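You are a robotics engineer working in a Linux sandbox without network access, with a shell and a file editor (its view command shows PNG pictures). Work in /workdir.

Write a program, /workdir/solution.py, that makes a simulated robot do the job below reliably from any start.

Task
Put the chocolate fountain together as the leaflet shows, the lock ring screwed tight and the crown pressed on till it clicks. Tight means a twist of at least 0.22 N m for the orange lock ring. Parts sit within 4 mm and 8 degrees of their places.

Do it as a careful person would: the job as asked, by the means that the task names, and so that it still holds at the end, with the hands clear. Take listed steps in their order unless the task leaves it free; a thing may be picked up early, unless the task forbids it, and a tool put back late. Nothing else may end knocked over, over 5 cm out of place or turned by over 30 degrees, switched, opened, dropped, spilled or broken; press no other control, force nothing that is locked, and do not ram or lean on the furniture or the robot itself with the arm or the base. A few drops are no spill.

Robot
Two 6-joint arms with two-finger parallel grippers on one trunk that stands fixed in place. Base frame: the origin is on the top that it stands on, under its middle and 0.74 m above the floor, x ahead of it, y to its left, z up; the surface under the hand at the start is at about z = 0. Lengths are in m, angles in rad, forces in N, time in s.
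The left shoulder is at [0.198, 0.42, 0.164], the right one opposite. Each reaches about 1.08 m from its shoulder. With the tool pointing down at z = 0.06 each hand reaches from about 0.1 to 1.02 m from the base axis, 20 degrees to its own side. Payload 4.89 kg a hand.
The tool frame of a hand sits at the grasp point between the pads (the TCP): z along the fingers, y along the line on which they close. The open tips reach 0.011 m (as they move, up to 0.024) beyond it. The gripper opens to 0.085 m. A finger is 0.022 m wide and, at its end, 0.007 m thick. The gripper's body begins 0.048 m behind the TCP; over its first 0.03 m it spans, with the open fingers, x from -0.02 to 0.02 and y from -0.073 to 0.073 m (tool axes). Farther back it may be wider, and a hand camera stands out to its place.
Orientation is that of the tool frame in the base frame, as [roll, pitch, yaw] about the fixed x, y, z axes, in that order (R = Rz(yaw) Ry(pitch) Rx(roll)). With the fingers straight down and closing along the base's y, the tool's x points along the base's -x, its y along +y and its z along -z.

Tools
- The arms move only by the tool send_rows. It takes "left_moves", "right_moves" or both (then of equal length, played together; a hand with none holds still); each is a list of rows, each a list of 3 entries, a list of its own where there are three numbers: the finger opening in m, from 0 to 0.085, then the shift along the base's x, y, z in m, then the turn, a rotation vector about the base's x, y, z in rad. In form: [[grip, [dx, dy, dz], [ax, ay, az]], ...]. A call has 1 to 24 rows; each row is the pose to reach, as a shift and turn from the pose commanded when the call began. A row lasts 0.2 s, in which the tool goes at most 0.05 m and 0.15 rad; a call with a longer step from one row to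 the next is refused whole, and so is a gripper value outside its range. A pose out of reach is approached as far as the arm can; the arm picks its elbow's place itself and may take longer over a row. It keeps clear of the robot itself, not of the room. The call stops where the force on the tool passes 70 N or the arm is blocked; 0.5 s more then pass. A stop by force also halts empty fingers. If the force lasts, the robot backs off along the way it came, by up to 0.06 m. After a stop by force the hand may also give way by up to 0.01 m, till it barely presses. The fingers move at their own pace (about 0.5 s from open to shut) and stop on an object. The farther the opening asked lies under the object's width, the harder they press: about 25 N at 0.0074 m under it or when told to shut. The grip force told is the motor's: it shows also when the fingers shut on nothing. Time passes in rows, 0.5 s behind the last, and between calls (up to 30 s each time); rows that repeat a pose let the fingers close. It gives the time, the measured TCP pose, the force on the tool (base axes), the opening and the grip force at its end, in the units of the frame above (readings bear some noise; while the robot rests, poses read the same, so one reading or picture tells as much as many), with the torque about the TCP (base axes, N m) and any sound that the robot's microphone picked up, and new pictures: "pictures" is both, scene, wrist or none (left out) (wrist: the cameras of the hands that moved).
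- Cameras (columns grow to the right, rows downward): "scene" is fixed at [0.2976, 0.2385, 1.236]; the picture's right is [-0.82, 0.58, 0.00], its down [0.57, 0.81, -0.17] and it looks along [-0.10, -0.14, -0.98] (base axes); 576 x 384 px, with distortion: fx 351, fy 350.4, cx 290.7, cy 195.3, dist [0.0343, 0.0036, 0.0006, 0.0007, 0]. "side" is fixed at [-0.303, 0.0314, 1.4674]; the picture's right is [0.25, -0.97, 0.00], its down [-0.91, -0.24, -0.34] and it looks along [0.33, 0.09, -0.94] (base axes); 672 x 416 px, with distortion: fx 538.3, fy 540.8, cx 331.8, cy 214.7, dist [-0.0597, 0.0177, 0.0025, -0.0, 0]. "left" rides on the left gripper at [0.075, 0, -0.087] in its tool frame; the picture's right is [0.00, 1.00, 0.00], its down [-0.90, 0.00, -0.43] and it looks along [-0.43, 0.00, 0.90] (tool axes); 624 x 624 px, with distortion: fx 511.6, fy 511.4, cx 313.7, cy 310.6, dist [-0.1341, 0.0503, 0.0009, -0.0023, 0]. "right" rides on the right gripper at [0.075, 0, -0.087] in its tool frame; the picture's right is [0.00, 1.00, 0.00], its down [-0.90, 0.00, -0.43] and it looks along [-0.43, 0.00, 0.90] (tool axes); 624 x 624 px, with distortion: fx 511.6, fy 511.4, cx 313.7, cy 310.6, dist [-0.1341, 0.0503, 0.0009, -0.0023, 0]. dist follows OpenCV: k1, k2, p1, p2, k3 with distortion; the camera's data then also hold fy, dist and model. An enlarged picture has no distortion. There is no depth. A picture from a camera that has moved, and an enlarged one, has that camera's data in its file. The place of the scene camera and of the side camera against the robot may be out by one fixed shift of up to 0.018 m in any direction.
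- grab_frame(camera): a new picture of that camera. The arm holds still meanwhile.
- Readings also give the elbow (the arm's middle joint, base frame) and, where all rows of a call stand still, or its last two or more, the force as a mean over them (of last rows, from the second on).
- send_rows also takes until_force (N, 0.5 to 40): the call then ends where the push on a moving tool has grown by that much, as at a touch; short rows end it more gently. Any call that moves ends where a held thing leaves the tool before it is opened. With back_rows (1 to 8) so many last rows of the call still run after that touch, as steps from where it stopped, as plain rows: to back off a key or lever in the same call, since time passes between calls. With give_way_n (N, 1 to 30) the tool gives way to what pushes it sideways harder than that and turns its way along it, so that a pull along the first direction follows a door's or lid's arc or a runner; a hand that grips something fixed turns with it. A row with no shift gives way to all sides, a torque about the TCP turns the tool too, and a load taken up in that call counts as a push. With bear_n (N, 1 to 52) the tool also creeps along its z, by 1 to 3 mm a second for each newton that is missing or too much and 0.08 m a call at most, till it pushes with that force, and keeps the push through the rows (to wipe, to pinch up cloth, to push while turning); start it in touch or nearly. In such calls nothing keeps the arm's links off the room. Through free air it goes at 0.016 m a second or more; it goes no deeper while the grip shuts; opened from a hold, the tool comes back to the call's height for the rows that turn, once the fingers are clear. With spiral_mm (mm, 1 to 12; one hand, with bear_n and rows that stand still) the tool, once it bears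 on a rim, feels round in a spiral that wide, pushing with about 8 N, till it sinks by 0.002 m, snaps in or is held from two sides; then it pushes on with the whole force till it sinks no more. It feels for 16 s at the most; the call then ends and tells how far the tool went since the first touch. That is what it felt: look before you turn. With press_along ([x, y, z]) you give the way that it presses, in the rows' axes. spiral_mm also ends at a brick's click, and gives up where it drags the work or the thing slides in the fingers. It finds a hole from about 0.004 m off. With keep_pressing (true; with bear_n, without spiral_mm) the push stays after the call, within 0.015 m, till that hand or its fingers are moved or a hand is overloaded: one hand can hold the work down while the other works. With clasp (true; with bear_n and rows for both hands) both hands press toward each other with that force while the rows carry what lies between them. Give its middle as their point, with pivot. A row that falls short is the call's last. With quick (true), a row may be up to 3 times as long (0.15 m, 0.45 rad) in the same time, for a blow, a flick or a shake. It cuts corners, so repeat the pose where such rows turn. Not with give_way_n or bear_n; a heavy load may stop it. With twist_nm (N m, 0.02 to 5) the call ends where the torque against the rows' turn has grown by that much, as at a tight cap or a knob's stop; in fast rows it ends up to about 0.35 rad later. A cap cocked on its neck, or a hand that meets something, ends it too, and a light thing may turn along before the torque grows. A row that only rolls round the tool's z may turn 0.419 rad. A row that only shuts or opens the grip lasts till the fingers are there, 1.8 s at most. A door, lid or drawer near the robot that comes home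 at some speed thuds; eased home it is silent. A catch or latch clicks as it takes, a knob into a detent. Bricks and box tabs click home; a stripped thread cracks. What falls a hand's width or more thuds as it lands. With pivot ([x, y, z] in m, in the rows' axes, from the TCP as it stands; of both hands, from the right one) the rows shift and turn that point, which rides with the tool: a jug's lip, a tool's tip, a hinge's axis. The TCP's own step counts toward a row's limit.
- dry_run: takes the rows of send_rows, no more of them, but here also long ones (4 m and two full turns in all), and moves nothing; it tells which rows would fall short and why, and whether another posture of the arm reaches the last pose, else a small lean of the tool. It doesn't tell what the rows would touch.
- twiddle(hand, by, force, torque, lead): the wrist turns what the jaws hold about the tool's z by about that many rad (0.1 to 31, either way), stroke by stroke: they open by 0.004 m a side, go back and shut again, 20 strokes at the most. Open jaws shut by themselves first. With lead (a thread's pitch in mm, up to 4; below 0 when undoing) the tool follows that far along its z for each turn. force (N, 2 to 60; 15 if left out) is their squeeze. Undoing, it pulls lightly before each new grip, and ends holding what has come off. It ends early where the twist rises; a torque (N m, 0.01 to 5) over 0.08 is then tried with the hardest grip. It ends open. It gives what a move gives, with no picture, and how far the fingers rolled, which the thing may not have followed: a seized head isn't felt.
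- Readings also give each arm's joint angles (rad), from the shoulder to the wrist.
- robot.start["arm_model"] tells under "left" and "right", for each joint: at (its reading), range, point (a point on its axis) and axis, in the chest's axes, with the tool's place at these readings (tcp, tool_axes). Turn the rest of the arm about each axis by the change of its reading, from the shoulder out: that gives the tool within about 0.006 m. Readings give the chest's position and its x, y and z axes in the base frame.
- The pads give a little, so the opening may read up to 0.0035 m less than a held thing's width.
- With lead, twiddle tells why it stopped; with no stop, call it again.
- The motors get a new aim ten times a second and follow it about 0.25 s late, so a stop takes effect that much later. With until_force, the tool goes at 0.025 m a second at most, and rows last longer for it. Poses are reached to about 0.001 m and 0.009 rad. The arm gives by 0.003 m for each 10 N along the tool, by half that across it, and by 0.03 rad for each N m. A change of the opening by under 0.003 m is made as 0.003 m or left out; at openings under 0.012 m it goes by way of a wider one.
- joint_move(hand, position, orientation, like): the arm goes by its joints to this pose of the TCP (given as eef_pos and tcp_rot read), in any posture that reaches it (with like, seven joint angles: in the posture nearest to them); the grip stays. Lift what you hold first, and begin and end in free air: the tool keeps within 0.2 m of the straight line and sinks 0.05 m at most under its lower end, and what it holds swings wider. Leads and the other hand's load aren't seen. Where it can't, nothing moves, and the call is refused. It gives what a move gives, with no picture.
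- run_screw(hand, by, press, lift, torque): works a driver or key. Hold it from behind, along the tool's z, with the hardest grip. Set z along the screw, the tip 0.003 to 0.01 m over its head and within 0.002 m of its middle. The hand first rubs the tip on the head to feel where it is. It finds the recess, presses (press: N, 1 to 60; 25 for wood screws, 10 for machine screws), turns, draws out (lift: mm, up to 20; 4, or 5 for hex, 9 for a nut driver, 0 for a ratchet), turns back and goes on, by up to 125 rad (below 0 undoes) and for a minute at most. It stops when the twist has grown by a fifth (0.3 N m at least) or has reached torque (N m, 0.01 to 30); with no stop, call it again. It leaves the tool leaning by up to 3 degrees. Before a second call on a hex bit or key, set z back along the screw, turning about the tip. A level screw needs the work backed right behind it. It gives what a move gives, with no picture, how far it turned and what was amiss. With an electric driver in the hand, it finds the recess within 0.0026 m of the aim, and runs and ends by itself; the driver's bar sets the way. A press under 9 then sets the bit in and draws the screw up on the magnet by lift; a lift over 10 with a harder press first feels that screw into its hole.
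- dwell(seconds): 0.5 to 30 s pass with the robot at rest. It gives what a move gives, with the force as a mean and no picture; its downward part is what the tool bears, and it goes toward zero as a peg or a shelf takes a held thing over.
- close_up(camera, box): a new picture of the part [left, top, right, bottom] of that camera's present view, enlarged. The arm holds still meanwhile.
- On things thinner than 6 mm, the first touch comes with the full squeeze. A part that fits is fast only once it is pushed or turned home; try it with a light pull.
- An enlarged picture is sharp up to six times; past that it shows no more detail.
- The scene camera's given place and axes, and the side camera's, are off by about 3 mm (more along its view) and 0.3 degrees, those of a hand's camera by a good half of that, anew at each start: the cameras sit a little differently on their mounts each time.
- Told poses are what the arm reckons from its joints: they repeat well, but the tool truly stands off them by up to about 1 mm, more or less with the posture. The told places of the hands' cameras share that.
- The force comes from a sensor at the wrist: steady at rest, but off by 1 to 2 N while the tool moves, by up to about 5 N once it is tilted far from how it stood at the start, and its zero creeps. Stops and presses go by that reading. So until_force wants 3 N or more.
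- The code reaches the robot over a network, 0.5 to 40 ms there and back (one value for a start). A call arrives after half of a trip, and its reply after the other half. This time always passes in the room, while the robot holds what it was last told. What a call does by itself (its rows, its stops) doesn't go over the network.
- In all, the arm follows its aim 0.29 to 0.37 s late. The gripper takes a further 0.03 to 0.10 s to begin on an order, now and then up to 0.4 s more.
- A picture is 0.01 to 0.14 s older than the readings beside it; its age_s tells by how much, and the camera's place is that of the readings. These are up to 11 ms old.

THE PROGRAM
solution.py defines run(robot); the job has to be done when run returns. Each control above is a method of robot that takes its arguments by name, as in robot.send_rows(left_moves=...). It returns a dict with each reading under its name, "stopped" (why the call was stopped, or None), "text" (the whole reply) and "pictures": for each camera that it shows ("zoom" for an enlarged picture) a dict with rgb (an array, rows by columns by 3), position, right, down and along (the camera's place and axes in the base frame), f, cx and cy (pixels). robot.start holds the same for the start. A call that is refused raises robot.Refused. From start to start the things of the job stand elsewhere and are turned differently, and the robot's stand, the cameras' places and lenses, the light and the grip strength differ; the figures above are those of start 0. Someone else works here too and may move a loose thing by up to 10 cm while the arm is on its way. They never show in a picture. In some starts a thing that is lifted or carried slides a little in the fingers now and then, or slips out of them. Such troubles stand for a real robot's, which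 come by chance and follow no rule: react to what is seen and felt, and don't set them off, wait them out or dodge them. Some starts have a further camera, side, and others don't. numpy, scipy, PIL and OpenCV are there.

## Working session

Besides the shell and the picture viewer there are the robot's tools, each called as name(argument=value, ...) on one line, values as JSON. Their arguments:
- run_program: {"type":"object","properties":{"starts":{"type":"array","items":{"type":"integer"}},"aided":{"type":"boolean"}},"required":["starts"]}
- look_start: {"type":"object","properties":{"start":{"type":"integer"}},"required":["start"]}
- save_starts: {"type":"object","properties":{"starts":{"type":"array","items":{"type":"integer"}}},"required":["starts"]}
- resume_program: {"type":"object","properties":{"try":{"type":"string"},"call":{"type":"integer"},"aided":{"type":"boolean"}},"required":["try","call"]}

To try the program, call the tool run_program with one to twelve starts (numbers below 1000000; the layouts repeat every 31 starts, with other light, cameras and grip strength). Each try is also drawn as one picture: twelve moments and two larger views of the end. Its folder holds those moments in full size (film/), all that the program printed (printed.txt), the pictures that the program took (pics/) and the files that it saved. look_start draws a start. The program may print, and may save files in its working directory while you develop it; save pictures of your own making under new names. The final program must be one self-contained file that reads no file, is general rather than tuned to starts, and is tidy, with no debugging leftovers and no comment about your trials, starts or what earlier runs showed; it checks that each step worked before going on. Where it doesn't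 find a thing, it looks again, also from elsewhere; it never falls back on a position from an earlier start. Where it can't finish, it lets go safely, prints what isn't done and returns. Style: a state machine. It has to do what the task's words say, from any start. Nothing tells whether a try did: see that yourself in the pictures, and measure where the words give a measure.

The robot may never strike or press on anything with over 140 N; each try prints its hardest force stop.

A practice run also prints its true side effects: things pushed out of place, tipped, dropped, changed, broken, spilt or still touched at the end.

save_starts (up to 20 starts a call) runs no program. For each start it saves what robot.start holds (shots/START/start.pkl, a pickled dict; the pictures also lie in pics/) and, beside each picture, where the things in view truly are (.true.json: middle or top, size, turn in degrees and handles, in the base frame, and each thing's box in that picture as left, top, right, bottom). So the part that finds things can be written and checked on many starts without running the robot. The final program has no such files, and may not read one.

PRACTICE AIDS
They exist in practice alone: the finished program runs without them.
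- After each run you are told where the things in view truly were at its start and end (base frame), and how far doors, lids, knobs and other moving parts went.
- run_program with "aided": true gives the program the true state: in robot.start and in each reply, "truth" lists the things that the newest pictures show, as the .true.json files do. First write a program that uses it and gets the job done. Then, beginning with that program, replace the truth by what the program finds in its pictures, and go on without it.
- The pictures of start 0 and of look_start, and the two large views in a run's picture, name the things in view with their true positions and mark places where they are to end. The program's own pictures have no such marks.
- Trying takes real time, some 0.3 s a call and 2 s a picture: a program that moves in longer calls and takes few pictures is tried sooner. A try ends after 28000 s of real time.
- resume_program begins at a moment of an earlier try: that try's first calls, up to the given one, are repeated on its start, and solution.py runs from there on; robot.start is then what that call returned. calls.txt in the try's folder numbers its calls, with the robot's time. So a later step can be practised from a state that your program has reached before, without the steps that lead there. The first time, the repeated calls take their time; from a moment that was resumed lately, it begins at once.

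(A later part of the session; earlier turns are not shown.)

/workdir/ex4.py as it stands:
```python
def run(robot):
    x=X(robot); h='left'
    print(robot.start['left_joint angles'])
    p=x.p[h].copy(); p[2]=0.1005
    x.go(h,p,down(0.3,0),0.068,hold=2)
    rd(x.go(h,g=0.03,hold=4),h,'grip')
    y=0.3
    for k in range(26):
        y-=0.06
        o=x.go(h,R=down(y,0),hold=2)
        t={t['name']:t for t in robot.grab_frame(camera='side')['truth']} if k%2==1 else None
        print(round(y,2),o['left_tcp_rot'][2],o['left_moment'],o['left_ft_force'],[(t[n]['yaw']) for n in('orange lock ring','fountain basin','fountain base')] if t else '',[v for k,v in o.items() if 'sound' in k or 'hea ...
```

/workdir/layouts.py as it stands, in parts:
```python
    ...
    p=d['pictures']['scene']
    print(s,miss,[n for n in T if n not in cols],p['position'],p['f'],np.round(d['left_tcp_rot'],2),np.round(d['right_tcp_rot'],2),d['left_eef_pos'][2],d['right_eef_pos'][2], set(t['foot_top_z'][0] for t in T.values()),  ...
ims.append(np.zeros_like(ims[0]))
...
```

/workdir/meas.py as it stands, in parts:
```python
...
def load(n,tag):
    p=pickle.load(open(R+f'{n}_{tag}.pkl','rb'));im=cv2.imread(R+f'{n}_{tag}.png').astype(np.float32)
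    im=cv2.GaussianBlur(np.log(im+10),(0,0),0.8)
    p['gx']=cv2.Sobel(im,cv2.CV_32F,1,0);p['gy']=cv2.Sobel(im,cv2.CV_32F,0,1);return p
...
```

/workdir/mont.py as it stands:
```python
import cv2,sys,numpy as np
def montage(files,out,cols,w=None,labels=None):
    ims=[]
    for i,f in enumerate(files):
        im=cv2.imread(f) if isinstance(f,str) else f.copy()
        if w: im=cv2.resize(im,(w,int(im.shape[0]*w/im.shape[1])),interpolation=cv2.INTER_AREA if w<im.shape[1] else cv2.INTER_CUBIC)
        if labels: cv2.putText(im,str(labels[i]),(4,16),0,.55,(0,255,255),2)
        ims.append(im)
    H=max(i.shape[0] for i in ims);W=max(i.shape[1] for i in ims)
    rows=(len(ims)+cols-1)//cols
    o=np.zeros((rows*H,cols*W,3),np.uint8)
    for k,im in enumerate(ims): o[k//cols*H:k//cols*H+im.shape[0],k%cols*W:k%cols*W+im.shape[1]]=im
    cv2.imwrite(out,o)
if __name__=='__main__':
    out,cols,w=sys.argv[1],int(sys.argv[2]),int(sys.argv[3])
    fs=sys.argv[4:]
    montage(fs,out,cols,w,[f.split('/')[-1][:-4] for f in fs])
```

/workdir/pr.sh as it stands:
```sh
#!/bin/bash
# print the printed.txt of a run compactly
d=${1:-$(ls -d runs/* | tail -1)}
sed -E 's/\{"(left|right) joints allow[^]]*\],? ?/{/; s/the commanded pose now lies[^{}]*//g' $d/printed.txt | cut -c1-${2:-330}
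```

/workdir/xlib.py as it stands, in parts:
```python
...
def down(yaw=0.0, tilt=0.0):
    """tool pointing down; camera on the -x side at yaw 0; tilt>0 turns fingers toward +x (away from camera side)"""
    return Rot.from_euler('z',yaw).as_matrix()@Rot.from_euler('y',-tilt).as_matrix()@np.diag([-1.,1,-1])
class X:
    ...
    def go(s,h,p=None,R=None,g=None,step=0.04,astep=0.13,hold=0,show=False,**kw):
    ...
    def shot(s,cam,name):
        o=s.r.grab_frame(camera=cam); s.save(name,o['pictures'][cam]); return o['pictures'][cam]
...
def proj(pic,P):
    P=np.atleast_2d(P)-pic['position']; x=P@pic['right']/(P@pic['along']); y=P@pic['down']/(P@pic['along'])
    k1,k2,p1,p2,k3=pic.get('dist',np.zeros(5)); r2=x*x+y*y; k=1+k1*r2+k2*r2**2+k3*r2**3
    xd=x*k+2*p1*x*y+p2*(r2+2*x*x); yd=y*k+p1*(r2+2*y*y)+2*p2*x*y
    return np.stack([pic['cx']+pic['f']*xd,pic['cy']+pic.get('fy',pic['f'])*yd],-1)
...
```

```bash
cd /workdir; ./pr.sh "" 200 | head -32; cd $(ls -d runs/* | tail -1); tail -2 calls.txt; python3 ../../mont.py ../../m.png 4 400 b2.png b3.png l1.png l2.png l3.png m2.png m3.png s2.png s3.png c1.png c2.png c3.png
```

```text
grip t=141.5 p=[0.4046, -0.0223, 0.1355] rot=[3.14, 0.002, 3.142] F=[-0.5, 0.4, 1.3] M=[0.06, -0.07, 0.02] w=0.0234 gf=21.3 stop=None {}
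lift t=146.2 p=[0.4043, -0.0225, 0.3697] rot=[3.142, 0.002, 3.142] F=[-0.1, -0.4, -1.7] M=[0.06, -0.03, 0.0] w=0.0234 gf=20.2 stop=None {}
   truth fountain column [0.405, -0.022, 0.305] 76.0 0 [0.234, 0.377] {}
above t=148.3 p=[0.257, 0.0393, 0.3697] rot=[3.142, 0.002, 3.142] F=[0.5, -0.2, -2.4] M=[0.04, 0.06, 0.01] w=0.0234 gf=20.2 stop=None {}
   truth fountain column [0.258, 0.04, 0.305] 76.0 0 [0.234, 0.376] {}
down t=155.9 p=[0.2576, 0.0402, 0.2068] rot=[3.142, 0.002, 3.142] F=[-0.6, 0.2, -1.6] M=[-0.01, -0.1, 0.01] w=0.0234 gf=20.6 stop=stopped in row 22 (right hand): the force on the tool changed by as mu
   truth white auger [0.257, 0.04, 0.134] -105.0 0 [0.058, 0.209] {}
   truth fountain column [0.258, 0.04, 0.143] 77.0 0 [0.072, 0.214] {}
   truth fountain column [0.258, 0.04, 0.143] 77.0 0 [0.072, 0.214] {}
at t=164.5 p=[0.3279, -0.1855, 0.0467] rot=[3.14, -0.002, -3.141] F=[0.0, -0.4, 0.3] M=[0.06, -0.02, 0.03] w=0.0703 gf=0.0 stop=None {}
grip t=166.1 p=[0.3279, -0.1854, 0.0468] rot=[3.14, -0.002, -3.141] F=[0.4, 0.4, -0.1] M=[0.01, 0.01, 0.04] w=0.0455 gf=20.9 stop=None {}
lift t=170.1 p=[0.3272, -0.1856, 0.3] rot=[3.14, -0.002, -3.141] F=[-0.1, -0.2, -1.8] M=[0.04, -0.03, 0.01] w=0.0455 gf=20.5 stop=None {}
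   truth large tier [0.257, 0.04, 0.227] -98.0 0 [0.208, 0.245] {}
down t=178.1 p=[0.2576, 0.0394, 0.1658] rot=[3.14, -0.002, -3.141] F=[0.7, -0.1, 1.5] M=[0.04, 0.03, 0.01] w=0.0455 gf=20.4 stop=stopped in row 13 (right hand): the force on the tool changed by as muc
   truth large tier [0.257, 0.039, 0.137] -98.0 0 [0.119, 0.155] {}
open t=179.8 p=[0.2575, 0.0394, 0.1658] rot=[3.14, -0.002, -3.141] F=[0.2, -0.1, 0.2] M=[0.02, 0.02, 0.01] w=0.0598 gf=0.0 stop=None {}
   truth large tier [0.258, 0.04, 0.121] -101.0 0 [0.102, 0.139] {}
at t=188.0 p=[0.3387, -0.3823, 0.0427] rot=[3.138, -0.002, 3.141] F=[-0.3, -0.1, 0.0] M=[0.02, -0.05, 0.03] w=0.07 gf=0.1 stop=None {}
grip t=189.9 p=[0.3387, -0.3822, 0.0427] rot=[3.138, -0.002, 3.141] F=[-0.5, 0.0, 0.0] M=[0.01, -0.08, 0.02] w=0.0 gf=17.3 stop=None {}
lift t=193.9 p=[0.3387, -0.3827, 0.3003] rot=[3.14, 0.0, 3.141] F=[0.1, 0.0, -0.5] M=[0.02, 0.0, 0.0] w=0.0 gf=16.9 stop=None {}
   truth medium tier [0.391, -0.411, 0.017] 159.0 0 [0.0, 0.033] {}
down t=199.9 p=[0.2572, 0.0394, 0.2379] rot=[-3.14, -0.002, 3.141] F=[0.0, 0.3, 1.2] M=[-0.06, 0.02, 0.01] w=0.0 gf=11.2 stop=stopped in row 4 (right hand): the force on the tool changed by as much as
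   truth medium tier [0.391, -0.411, 0.017] 159.0 0 [0.0, 0.033] {}
open t=202.0 p=[0.2572, 0.0394, 0.2377] rot=[-3.14, -0.002, 3.141] F=[0.5, 0.5, 0.1] M=[-0.05, 0.07, 0.02] w=0.0598 gf=0.1 stop=None {}
   truth medium tier [0.391, -0.411, 0.017] 159.0 0 [0.0, 0.033] {}
at t=209.1 p=[0.1134, -0.1729, 0.0401] rot=[-3.142, -0.002, -3.142] F=[0.1, 0.3, -0.4] M=[-0.05, -0.01, 0.02] w=0.07 gf=0.2 stop=None {}
grip t=210.8 p=[0.1134, -0.1729, 0.0401] rot=[-3.14, -0.002, -3.142] F=[-0.6, 0.4, 0.0] M=[-0.07, -0.1, 0.04] w=0.0336 gf=21.1 stop=None {}
lift t=214.7 p=[0.1137, -0.1726, 0.2996] rot=[-3.14, -0.002, -3.142] F=[-0.3, -0.2, -1.1] M=[0.03, -0.05, 0.01] w=0.0336 gf=20.7 stop=None {}
   truth small tier [0.258, 0.04, 0.23] -53.0 0 [0.215, 0.245] {}
down t=221.1 p=[0.2586, 0.0405, 0.2082] rot=[-3.142, -0.002, -3.142] F=[0.0, 0.0, -0.6] M=[0.0, 0.0, 0.02] w=0.0336 gf=20.7 stop=stopped in row 8 (right hand): the force on the tool changed by as much
   truth small tier [0.258, 0.041, 0.185] -54.0 0 [0.169, 0.2] {}
open t=222.9 p=[0.2577, 0.0402, 0.2086] rot=[-3.142, -0.002, -3.142] F=[-0.1, 0.1, -0.3] M=[-0.02, -0.02, 0.02] w=0.0595 gf=0.1 stop=None {}
147 249.6 s send_rows
148 249.6 s grab_frame
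```

View /workdir/m.png

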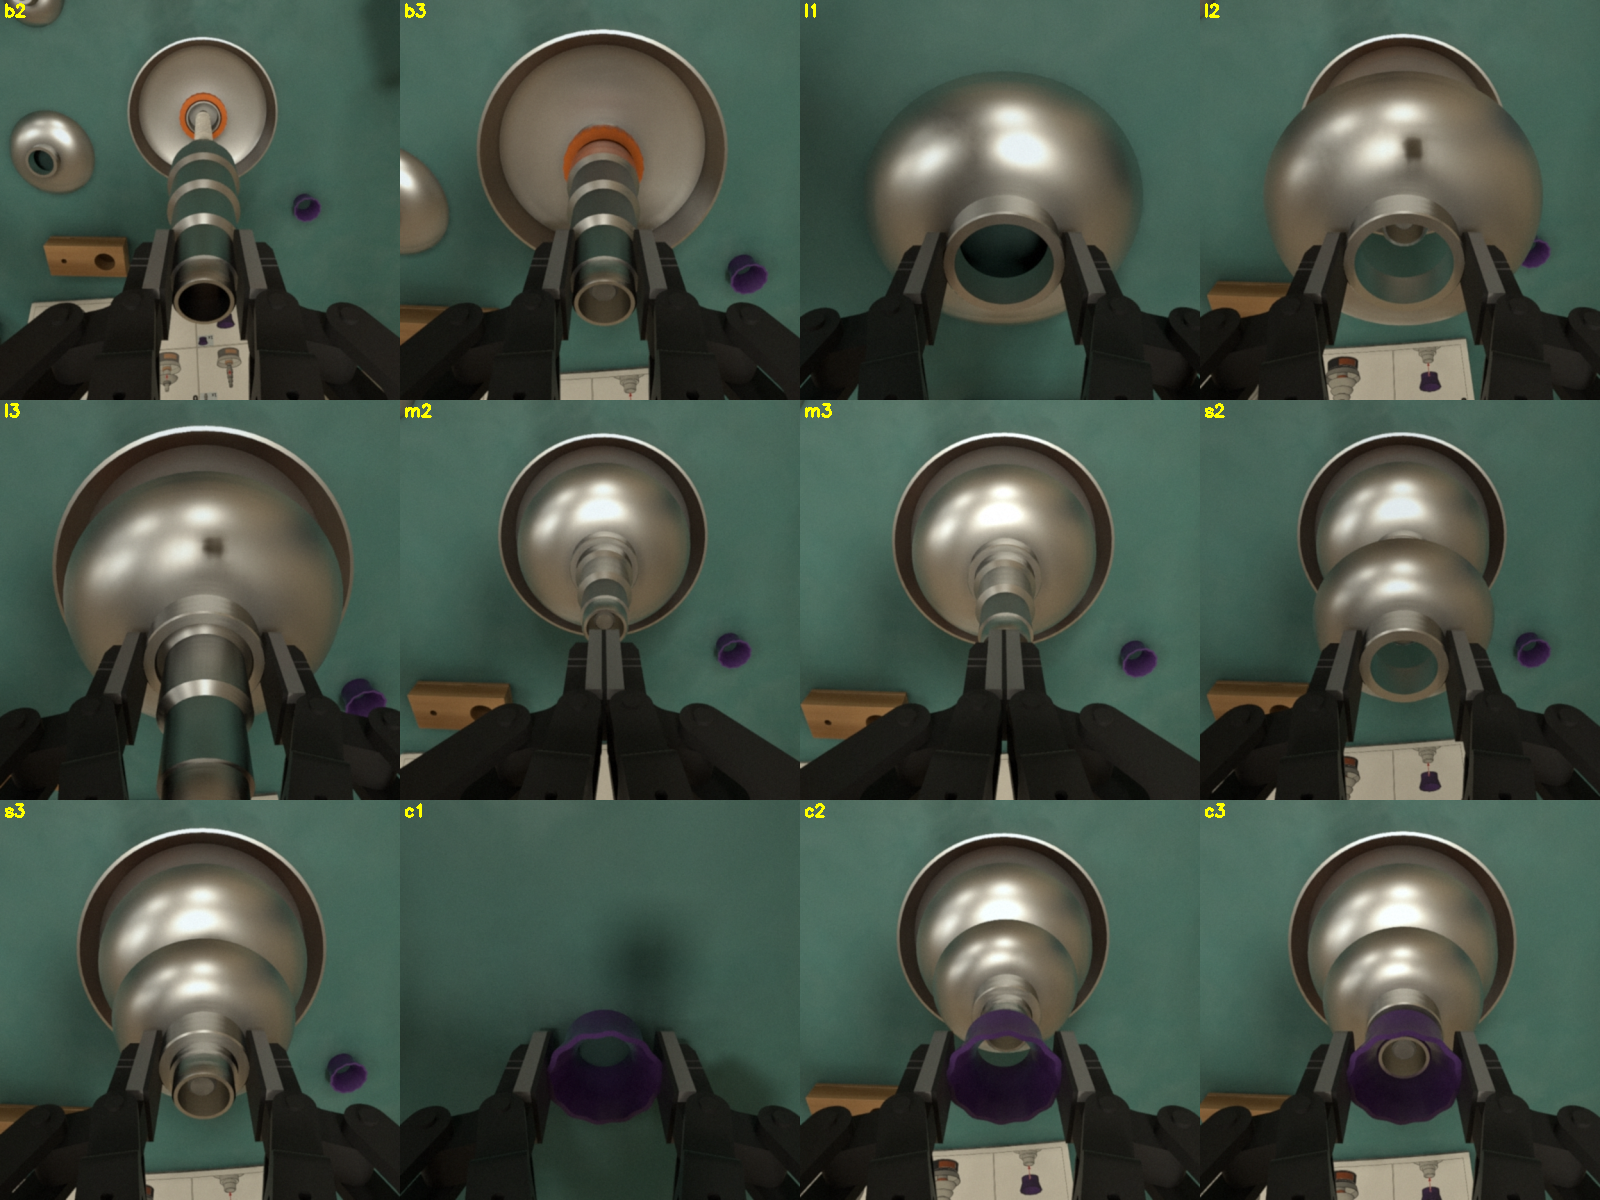

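```bash
cd /workdir
cat > ex6.py <<'E'
import time
def run(robot):
    x=X(robot); t0=time.time()
    x.go('left',[0.40,0.22,0.30],down(0,0),0.085)
    x.go('right',[0.40,-0.12,0.42],down(np.pi/2,0))
    x.go('right',[0.40,-0.12,0.45],down(np.pi/2,1.05),hold=2)
    o=x.shot('right','g0'); pickle.dump(x.last,open('g0s.pkl','wb'))
    x.go('left',None,down(np.pi/2,0),0.045,hold=2)
    o=x.shot('right','g1'); pickle.dump(x.last,open('g1s.pkl','wb'))
    x.go('left',[0.45,0.45,0.35],down(0,0),0.085)
    x.go('right',[0.35,-0.25,0.40],down(np.pi/2,0.4)); x.go('right',[0.35,-0.2,0.40],down(2.6,0.6),hold=2); x.shot('right','p0')
    x.go('left',[0.35,0.25,0.40],down(-np.pi/2,0.4)); x.go('left',[0.35,0.2,0.40],down(-2.6,0.6),hold=2); x.shot('left','p1')
    x.go('right',[0.35,-0.25,0.40],down(np.pi/2,0.));x.go('right',[0.45,-0.45,0.35],down(0,0))
    x.go('left',[0.35,0.25,0.40],down(-np.pi/2,0.));x.go('left',[0.40,0.3,0.30],down(0,0))
    print(robot.dry_run(left_moves=[[0.08,[-0.6,-0.45,0],[0,0,0]]])['text'])
    rng=np.random.default_rng(0); D=[]
    for pose in ([0.40,0.42,0.25],):
        x.go('left',pose,down(0,0),hold=2)
        t1=time.time()
        for k in range(700):
            a=rng.uniform(-0.6,0.6); r=rng.uniform(0.08,0.2); z=rng.choice([0.025,0.025,0.025,0.06,0.14,0.22,0.35])
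            yaw=rng.uniform(-2.6,2.6); tilt=rng.choice([0,0,0,-0.3,-0.6,0.3,0.6,-0.8,0.8]); g=rng.choice([0.085,0.05,0.065])
            R=down(yaw,tilt); w=Rot.from_matrix(R@x.R['left'].T).as_rotvec()
            p0=np.array([0.06+0.42*np.cos(a),0.42+0.42*np.sin(a),z]); p1=np.array([0.06+r*np.cos(a),0.42+r*np.sin(a),z])
            pm=p0.copy(); pm[2]=0.25
            rows=[[float(g),(q-x.p['left']).tolist(),w.tolist()] for q in (pm,p0,p1)]
            try: o=robot.dry_run(left_moves=rows)['text']
            except robot.Refused as e: o='REF '+str(e)
            D.append(dict(p0=p0,p1=p1,R=R,g=g,yaw=yaw,tilt=tilt,text=o))
            if time.time()-t1>500: break
    pickle.dump((D,x.last),open('dry.pkl','wb'))
    for d in D[:3]: print(d['text'])
    print(len(D),time.time()-t1)
E
cat xlib.py ex6.py > solution.py
```

```text
(no output)
```

run_program(starts=[9], aided=true)

```text
start 9: the program ran to its end; ended at 49 s after 719 calls; force stops 0; side effects: none; picture: runs/010_start9/film.png
truly, at the start (base frame, m): fountain base middle [0.326, 0.129, 0.046], turned 153.0 degrees; fountain basin middle [0.266, 0.401, 0.016], turned -147.0 degrees; white auger middle [0.472, -0.126, 0.082], turned -107.0 degrees; fountain column middle [0.483, 0.281, 0.071], turned 44.0 degrees; large tier middle [0.331, -0.075, 0.018], turned -114.0 degrees; medium tier middle [0.43, -0.283, 0.017], turned 124.0 degrees; small tier middle [0.151, -0.191, 0.015], turned 63.0 degrees; orange lock ring middle [0.516, 0.447, 0.007], turned -50.0 degrees; purple crown middle [0.498, 0.081, 0.012], turned 60.0 degrees; leaflet middle [0.676, 0.239, 0.133], turned -88.0 degrees; milk pan middle [0.68, -0.41, 0.049], turned -90.0 degrees; drying block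 middle [0.483, -0.092, 0.015], turned -107.0 degrees
truly, at the end (base frame, m): fountain base middle [0.326, 0.129, 0.046], turned 153.0 degrees; fountain basin middle [0.266, 0.401, 0.016], turned -147.0 degrees; white auger middle [0.472, -0.126, 0.082], turned -107.0 degrees; fountain column middle [0.483, 0.281, 0.071], turned 44.0 degrees; large tier middle [0.331, -0.075, 0.018], turned -114.0 degrees; medium tier middle [0.43, -0.283, 0.017], turned 124.0 degrees; small tier middle [0.151, -0.191, 0.015], turned 63.0 degrees; orange lock ring middle [0.516, 0.447, 0.007], turned -50.0 degrees; purple crown middle [0.498, 0.081, 0.012], turned 60.0 degrees; leaflet middle [0.676, 0.239, 0.133], turned -88.0 degrees; milk pan middle [0.68, -0.41, 0.049], turned -90.0 degrees
left hand would fall short: row 1 (row 1: the arm would meet the robot's body; short by 0.297 m and 0.0 rad; another posture of the arm reaches the last pose)
left hand would fall short: row 3 (row 3: joint 6 at its end (1 is at the shoulder); short by 0.232 m and 0.017 rad; no clear posture reaches the last pose from here)
left hand would fall short: row 3 (row 3: the arm would meet the robot's body; short by 0.078 m and 0.0 rad; no clear posture reaches the last pose from here; it does with the tool turned by [0.087, 0.227, 0.07] rad about the base axes)
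left hand would fall short: row 3 (row 3: the arm would meet the robot's body; short by 0.018 m and 0.0 rad; no clear posture reaches the last pose from here; it does with the tool turned by [-0.227, 0.122, 0.0] rad about the base axes)
700 191.78568816184998
```

```bash
cd /workdir; cd $(ls -d runs/* | tail -1); python3 - <<'E'
import sys;sys.path.insert(0,'/workdir')
from xlib import *
from mont import montage
ims=[]
for n in('g0','g1'):
    p=pickle.load(open(n+'.pkl','rb'));s=pickle.load(open(n+'s.pkl','rb'));im=cv2.imread(n+'.png')
    R=Rot.from_euler('xyz',s['left_tcp_rot']).as_matrix();t=np.array(s['left_eef_pos'])
    ax=R[:,0] if n=='g0' else R[:,1]
    u,v=np.meshgrid(np.arange(-0.15,0.15,0.0005),np.arange(-0.29,0.04,0.0005))
    uv=proj(p,t+u.reshape(-1,1)*ax+v.reshape(-1,1)*R[:,2]).reshape(*u.shape,2).astype(np.float32)
    o=cv2.remap(im,uv,None,cv2.INTER_LINEAR);o=(255*(o/255.)**0.6).astype(np.uint8)
    for a in np.arange(-0.14,0.15,0.02): X=int((a+.15)/.0005);cv2.line(o,(X,0),(X,700),(0,255,255) if abs(a)<1e-6 else (90,160,90),1);cv2.putText(o,str(round(a*1000)),(X,650),0,.35,(0,0,255))
    for a in np.arange(-0.28,0.04,0.02): Y=int((a+.29)/.0005);cv2.line(o,(0,Y),(700,Y),(0,255,255) if abs(a)<1e-6 else (90,160,90),1);cv2.putText(o,str(round(a*1000)),(0,Y),0,.35,(0,0,255))
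    ims.append(o)
ims+=[cv2.imread('p0.png'),cv2.imread('p1.png')]
montage(ims,'/workdir/m.png',2)
E
```

```text
(no output)
```

View /workdir/m.png

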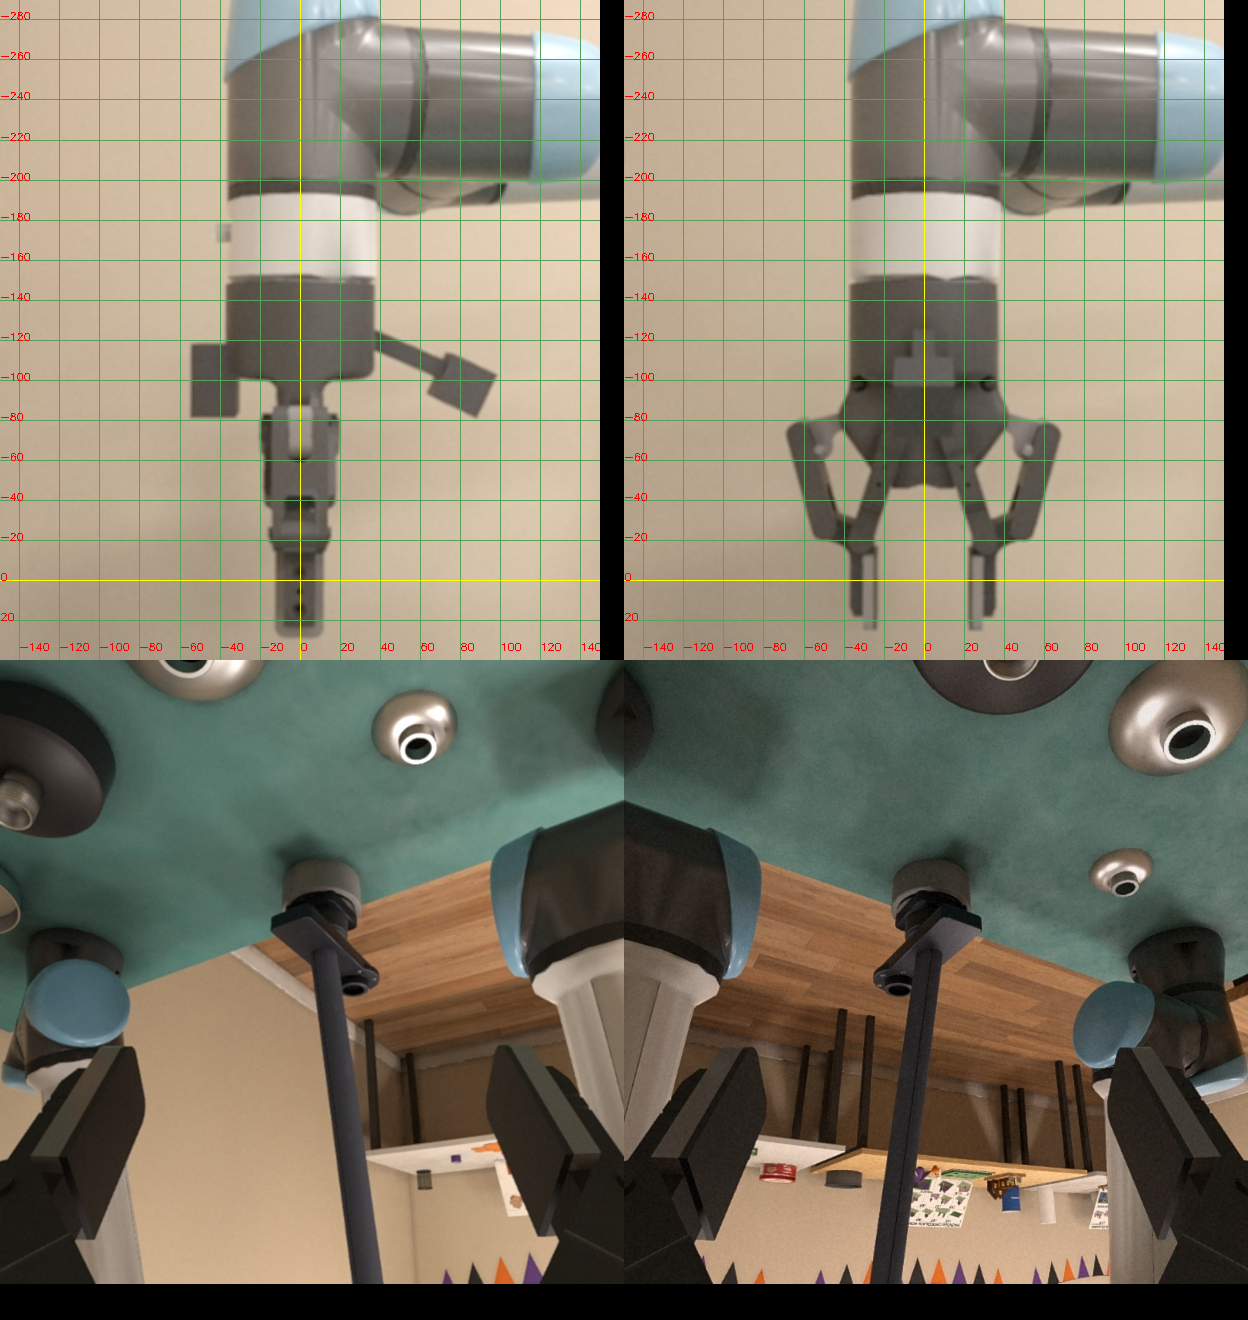

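```bash
cd /workdir; cat > kin0.py <<'E'
import numpy as np,pickle,re,collections
from scipy.spatial.transform import Rotation as Rot
Z=np.array([0,0,1.])
B=np.array([0.06,-0.42,0.])
def ik(p,R):
    t=R[:,2];W3=p-0.2422*t;d=W3-B;rho=np.hypot(d[0],d[1])
    if rho<0.135:return None
    q1=np.arctan2(d[1],d[0])-np.arcsin(0.134/rho)
    u=np.array([np.cos(q1),np.sin(q1),0]);v=np.cross(Z,u)
    de=-np.arcsin(t@v);b=np.arctan2(-t@u,-t[2]);n=np.cos(b)*u-np.sin(b)*Z
    s=d@u-0.1*np.cos(b);h=d[2]-0.164+0.1*np.sin(b)
    c=(s*s+h*h-.425**2-.392**2)/(2*.425*.392)
    if abs(c)>1:return None
    q3=np.arccos(c);q2=np.arctan2(s,h)-np.arctan2(.392*np.sin(q3),.425+.392*c)
    return np.array([q1,q2,q3,q2+q3-b,de+np.pi/2,np.arctan2(R[:,0]@np.cross(t,-n),-R[:,0]@n)])
def caps(q,g):
    q1,q2,q3,q4,q5,q6=q
    u=np.array([np.cos(q1),np.sin(q1),0]);v=np.cross(Z,u);S=B+.164*Z
    e=np.sin(q2)*u+np.cos(q2)*Z;E=S+.425*e;f=np.sin(q2+q3)*u+np.cos(q2+q3)*Z;W1=E+.392*f
    b=q2+q3-q4;n=np.cos(b)*u-np.sin(b)*Z;t0=-np.sin(b)*u-np.cos(b)*Z;de=q5-np.pi/2
    t=t0*np.cos(de)-v*np.sin(de);W2=W1+.134*v;W3=W2+.1*n;P=W3+.2422*t
    x=-n*np.cos(q6)+np.cross(t,-n)*np.sin(q6);y=np.cross(t,x)
    T=lambda a,b,c:P+a*x+b*y+c*t
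    arm=dict(foot=(B,B+.02*Z,.075),base=(B+.06*Z,B+.184*Z,.06),sh=(S+.038*v,S+.158*v,.06),up=(S+.138*v,E+.138*v,.05))
    far=dict(fore=(E+.007*v+.2*f,W1+.007*v,.038),w1=(W1-.013*v,W1+.127*v,.04),w2=(W2-.01*n,W3+.01*n,.04),w3=(W3-.02*t,T(0,0,-.125),.04),
      cam=(T(.04,0,-.115),T(.081,0,-.098),.022),box=(T(-.04,0,-.1),T(-.04,0,-.1),.025),kn=(T(0,-.055,-.068),T(0,.055,-.068),.02),
      f1=(T(0,.055,-.068),T(0,g/2+.02,-.022),.02),f2=(T(0,-.055,-.068),T(0,-g/2-.02,-.022),.02),t1=(T(0,g/2+.004,-.02),T(0,g/2+.004,.01),.011),t2=(T(0,-g/2-.004,-.02),T(0,-g/2-.004,.01),.011))
    return arm,far,P
def sd(a,b):
    s=np.linspace(0,1,40)[:,None];P=a[0]+s*(a[1]-a[0]);d=b[1]-b[0]
    t=np.clip((P-b[0])@d/(d@d+1e-12),0,1)[:,None];return np.linalg.norm(P-b[0]-t*d,axis=1).min()-a[2]-b[2]
if __name__=='__main__':
    D,last=pickle.load(open('runs/010_start9/dry.pkl','rb'))
    M=np.diag([1,-1,1.])
    print(last['left_joint angles'],ik(M@last['left_eef_pos'],M@Rot.from_euler('xyz',last['left_tcp_rot']).as_matrix()@M).round(3))
    C=collections.Counter();G=collections.defaultdict(list);ok=[]
    for d in D:
        m=re.search(r'\(row (\d): (.*?); short by ([\d.]+) m and ([\d.]+)',d['text'])
        if not m: why='ok';p=d['p1']
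        else:
            why=m[1]+m[2];dd=d['p0']-d['p1'];p=d['p1']+float(m[3])*dd/np.linalg.norm(dd)
        C[why]+=1
        if why=='ok' or why.startswith('3the arm'):
            q=ik(M@p,M@d['R']@M)
            if q is None: C['noik']+=1;continue
            a,f,_=caps(q,d['g']);L=sorted((sd(f[i],a[j]),i,j) for i in f for j in a if (i,j) not in(('fore','up'),))
            L+= [(sd(f[i],f['fore']),i,'fore') for i in ('cam','box','kn','f1','f2')];L.sort()
            if why=='ok':ok.append(L[0])
            else:G[L[0][1:]+(why[8:30],)].append(L[0][0])
    print(C)
    for k,v in G.items():print(k,len(v),np.percentile(np.array(v)*1e3,[0,10,50,90,100]).round(0))
    print([(round(a*1e3),b,c) for a,b,c in sorted(ok)[:12]])
    from xlib import proj
    # pole
    import cv2
    def ray(n,uv):
        p=pickle.load(open(f'runs/010_start9/{n}.pkl','rb'));K=np.array([[p['f'],0,p['cx']],[0,p['fy'],p['cy']],[0,0,1]])
        xy=cv2.undistortPoints(np.array([[uv]],float),K,p['dist'])[0,0];return p['position'],xy[0]*p['right']+xy[1]*p['down']+p['along']
    for n,uv in (('p0',(324,292)),('p0',(368,620)),('p1',(306,292)),('p1',(262,620)),('p0',(321,222)),('p0',(375,318)),('p0',(280,252)),('p0',(283,222)),('p0',(360,222))):
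        o,r=ray(n,uv);print(n,uv,(o-r*o[1]/r[1]).round(3))
E
python3 kin0.py
```

```text
[-0.403, -0.422, 0.0, 2.145, 1.719, 1.573, -0.407] [-0.404 -0.422  2.144  1.718  1.572 -0.407]
Counter({"3the arm would meet the robot's body": 469, 'ok': 141, '3joint 6 at its end (1 is at the shoulder)': 50, "3the arm can't take that pose from this posture": 20, 'noik': 19, '1joint 6 at its end (1 is at the shoulder)': 12, "2the arm would meet the robot's body": 8})
('cam', 'sh', " would meet the robot'") 75 [  4.  14.  19.  25. 131.]
('w1', 'base', " would meet the robot'") 147 [37. 38. 41. 42. 42.]
('w2', 'up', " would meet the robot'") 66 [36. 36. 38. 42. 43.]
('f1', 'sh', " would meet the robot'") 53 [ 7. 14. 28. 36. 51.]
('f2', 'sh', " would meet the robot'") 28 [ 3. 10. 25. 34. 40.]
('box', 'sh', " would meet the robot'") 14 [14. 18. 24. 34. 41.]
('f2', 'foot', " would meet the robot'") 5 [24. 24. 30. 36. 39.]
('t1', 'sh', " would meet the robot'") 20 [  7.  15.  25. 112. 116.]
('w2', 'sh', " would meet the robot'") 13 [38. 39. 41. 43. 44.]
('f1', 'foot', " would meet the robot'") 3 [23. 24. 29. 32. 32.]
('t1', 'base', " would meet the robot'") 1 [30. 30. 30. 30. 30.]
('f2', 'base', " would meet the robot'") 5 [ 4.  6.  8. 19. 21.]
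('t1', 'foot', " would meet the robot'") 6 [16. 16. 20. 29. 35.]
('t2', 'sh', " would meet the robot'") 10 [  9.  10.  20.  34. 126.]
('t2', 'up', " would meet the robot'") 3 [ 90.  92. 101. 102. 103.]
('cam', 'fore', " would meet the robot'") 9 [ 34.  37. 107. 147. 162.]
('t2', 'foot', " would meet the robot'") 5 [16. 17. 28. 32. 32.]
('f2', 'up', " can't take that pose ") 1 [147. 147. 147. 147. 147.]
('cam', 'fore', " can't take that pose ") 1 [101. 101. 101. 101. 101.]
('t1', 'up', " can't take that pose ") 2 [88. 88. 90. 91. 92.]
('t1', 'up', " would meet the robot'") 1 [98. 98. 98. 98. 98.]
('f1', 'up', " would meet the robot'") 1 [89. 89. 89. 89. 89.]
('f1', 'base', " would meet the robot'") 2 [13. 14. 19. 23. 24.]
('t2', 'base', " would meet the robot'") 1 [122. 122. 122. 122. 122.]
[(7, 'f1', 'base'), (8, 'cam', 'sh'), (17, 't2', 'foot'), (21, 't2', 'sh'), (22, 't1', 'sh'), (22, 'cam', 'sh'), (23, 'f1', 'base'), (24, 't2', 'base'), (24, 'f1', 'sh'), (25, 'f2', 'sh'), (25, 'f1', 'sh'), (26, 'f2', 'sh')]
p0 (324, 292) [-0.006  0.     0.102]
p0 (368, 620) [-0.09   0.     0.452]
p1 (306, 292) [-0.002  0.     0.105]
p1 (262, 620) [-0.086  0.     0.453]
p0 (321, 222) [-0.     0.    -0.003]
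p0 (375, 318) [-0.154  0.     0.066]
p0 (280, 252) [0.088 0.    0.102]
p0 (283, 222) [0.084 0.    0.058]
p0 (360, 222) [-0.123  0.    -0.091]
```

```bash
cd /workdir
mkdir -p src; cat > edges.py <<'E'
import pickle,numpy as np,cv2
from xlib import proj
xs=np.arange(-0.4,1.1,0.005);ys=np.arange(-1.1,1.2,0.005)
X,Y=np.meshgrid(xs,ys,indexing='ij');P=np.stack([X.ravel(),Y.ravel(),0*X.ravel()],1)
T=pickle.load(open('allT.pkl','rb'))
for s in range(31):
    d=pickle.load(open(f'shots/{s}/start.pkl','rb'));G=np.zeros(X.shape,bool);cs=[]
    for c,p in d['pictures'].items():
        im=cv2.GaussianBlur(p['rgb'].astype(np.float32),(0,0),1)
        g=(im[...,1]-im[...,0])/(im[...,1]+im[...,0]+10); b=(im[...,1]-im[...,2])/(im[...,1]+im[...,2]+10)
        m=((g>0.06)&(b>-0.01)).astype(np.uint8)
        cs.append((c,np.median(g[m>0]).round(2),np.median(b[m>0]).round(2),int(np.median(im[...,1][m>0]))))
        if c in('left','right'):continue
        uv=proj(p,P).reshape(*X.shape,2).astype(np.float32)
        G|=(cv2.remap(m,uv,None,cv2.INTER_NEAREST)>0)&(((P-p['position'])@p['along']).reshape(X.shape)>0.1)
    G=cv2.morphologyEx(G.astype(np.uint8),cv2.MORPH_OPEN,np.ones((5,5)))
    a=np.where(G.sum(1)>25)[0];b=np.where(G.sum(0)>25)[0]
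    if s%3==0 or s in(5,29):print(s,T[s].get('milk pan',{}).get('centre'),xs[a[[0,-1]]].round(2),ys[b[[0,-1]]].round(2),*[f'{c[:2]} {x:.2f} {y:.2f} {z}' for c,x,y,z in cs])
E
python3 edges.py 2>&1 | grep -v Warn
```

```text
0 None [-0.12  0.78] [-0.6   0.85] sc 0.14 0.05 101 ri 0.14 0.05 87 le 0.14 0.06 79 si 0.15 0.05 96
3 [0.68, -0.61, 0.049] [-0.4   0.82] [-0.8   0.63] sc 0.10 0.08 95 ri 0.15 0.07 84 le 0.15 0.06 103 si 0.12 0.09 85
5 [0.63, -0.56, 0.049] [-0.14  0.79] [-0.77  0.7 ] sc 0.17 0.04 68 ri 0.17 0.04 102 le 0.16 0.04 92 si 0.15 0.04 100
6 [0.68, -0.41, 0.049] [-0.21  0.83] [-0.59  0.87] sc 0.14 0.06 93 ri 0.13 0.08 83 le 0.14 0.07 88 si 0.14 0.07 86
9 [0.68, -0.41, 0.049] [-0.06  0.84] [-0.59  0.86] sc 0.15 0.05 89 ri 0.15 0.05 108 le 0.12 0.05 86 si 0.11 0.06 96
12 [0.68, -0.51, 0.049] [-0.4   0.83] [-0.71  0.74] sc 0.12 0.08 101 ri 0.16 0.05 101 le 0.14 0.06 80 si 0.13 0.06 101
15 [0.68, -0.51, 0.049] [-0.23  0.83] [-0.68  0.77] sc 0.15 0.05 103 ri 0.17 0.06 92 le 0.13 0.08 92 si 0.14 0.08 100
18 [0.68, -0.61, 0.049] [-0.06  0.83] [-0.74  0.64] sc 0.17 0.03 86 ri 0.13 0.05 87 le 0.15 0.04 80 si 0.13 0.05 91
21 [0.68, -0.41, 0.049] [-0.29  0.83] [-0.6   0.86] sc 0.15 0.08 92 ri 0.14 0.07 91 le 0.14 0.08 92 si 0.15 0.06 93
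24 [0.68, -0.51, 0.049] [-0.21  0.84] [-0.7   0.73] sc 0.13 0.07 95 ri 0.16 0.06 97 le 0.14 0.07 97 si 0.14 0.07 101
27 [0.68, -0.41, 0.049] [-0.08  0.82] [-0.6   0.84] sc 0.15 0.05 91 ri 0.15 0.04 140 le 0.17 0.04 88 si 0.14 0.05 101
29 [0.63, -0.41, 0.049] [-0.3   0.78] [-0.59  0.84] sc 0.14 0.06 128 ri 0.15 0.07 135 le 0.14 0.08 108 si 0.14 0.07 116
30 [0.68, -0.31, 0.049] [-0.06  0.83] [-0.49  0.95] sc 0.14 0.07 116 ri 0.17 0.06 114 le 0.14 0.07 98 si 0.12 0.08 116
```

save_starts(starts=[31,48,49,100,1001,5002,70003,123456])

```text
shots/31: start.pkl, pics/000_scene.true.json, pics/000_right.true.json, pics/000_left.true.json, pics/000_side.true.json
shots/48: start.pkl, pics/000_scene.true.json, pics/000_right.true.json, pics/000_left.true.json, pics/000_side.true.json
shots/49: start.pkl, pics/000_scene.true.json, pics/000_right.true.json, pics/000_left.true.json, pics/000_side.true.json
shots/100: start.pkl, pics/000_scene.true.json, pics/000_right.true.json, pics/000_left.true.json, pics/000_side.true.json
shots/1001: start.pkl, pics/000_scene.true.json, pics/000_right.true.json, pics/000_left.true.json, pics/000_side.true.json
shots/5002: start.pkl, pics/000_scene.true.json, pics/000_right.true.json, pics/000_left.true.json, pics/000_side.true.json
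shots/70003: start.pkl, pics/000_scene.true.json, pics/000_right.true.json, pics/000_left.true.json, pics/000_side.true.json
shots/123456: start.pkl, pics/000_scene.true.json, pics/000_right.true.json, pics/000_left.true.json, pics/000_side.true.json
```

```bash
cd /workdir; python3 - <<'E'
import pickle,json,glob
for s in (0,31,17,48,18,49,7,100):
    d=pickle.load(open(f'shots/{s}/start.pkl','rb'));T={}
    for f in glob.glob(f'shots/{s}/pics/*.true.json'):
        for t in json.load(open(f))['things']: T[t['name']]=t
    print(s,d['left_eef_pos'],d['pictures']['scene']['position'],[(n.split()[0 if 'tier' in n else -1],T[n]['centre'][:2],T[n]['tilt']) for n in ('fountain base','fountain column','orange lock ring','small tier') if n in T])
E
```

```text
0 [0.1942, 0.7747, 0.2825] [0.2976 0.2385 1.236 ] [('base', [0.235, 0.164], 0), ('column', [0.028, -0.128], 0), ('ring', [0.087, 0.572], 0), ('small', [0.137, -0.248], 0)]
31 [0.21, 0.7822, 0.2989] [ 0.467  -0.7074  0.5545] [('base', [0.235, 0.164], 0), ('column', [0.028, -0.128], 0), ('ring', [0.087, 0.572], 0), ('small', [0.137, -0.248], 0)]
17 [0.5955, 0.3846, 0.3642] [ 0.0214 -1.064   0.6759] [('base', [0.378, 0.142], 0), ('column', [0.514, -0.251], 0), ('small', [0.164, -0.127], 0)]
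48 [0.4735, 0.3921, 0.3538] [ 0.1222 -0.7447  0.5638] [('base', [0.378, 0.142], 0), ('column', [0.514, -0.251], 0), ('ring', [0.129, 0.564], 0), ('small', [0.164, -0.127], 0)]
18 [0.5383, 0.1579, 0.36] [ 0.1868 -1.0852  0.3579] [('base', [0.332, 0.053], 0), ('column', [0.543, -0.385], 95), ('ring', [0.155, 0.089], 0), ('small', [0.118, -0.236], 0)]
49 [0.6337, 0.0912, 0.3023] [ 0.4417 -1.7864  0.6244] [('base', [0.332, 0.053], 0), ('column', [0.543, -0.385], 95), ('ring', [0.155, 0.088], 0), ('small', [0.118, -0.236], 0)]
7 [0.5551, 0.0813, 0.3601] [ 0.5605 -0.9006  0.5061] [('base', [0.282, -0.031], 0), ('column', [0.416, 0.068], 0), ('ring', [0.243, 0.428], 0), ('small', [0.188, -0.358], 0)]
100 [0.5563, 0.0736, 0.3401] [ 0.6588 -1.2162  0.565 ] [('base', [0.282, -0.031], 0), ('column', [0.416, 0.068], 0), ('ring', [0.243, 0.428], 0), ('small', [0.188, -0.358], 0)]
```

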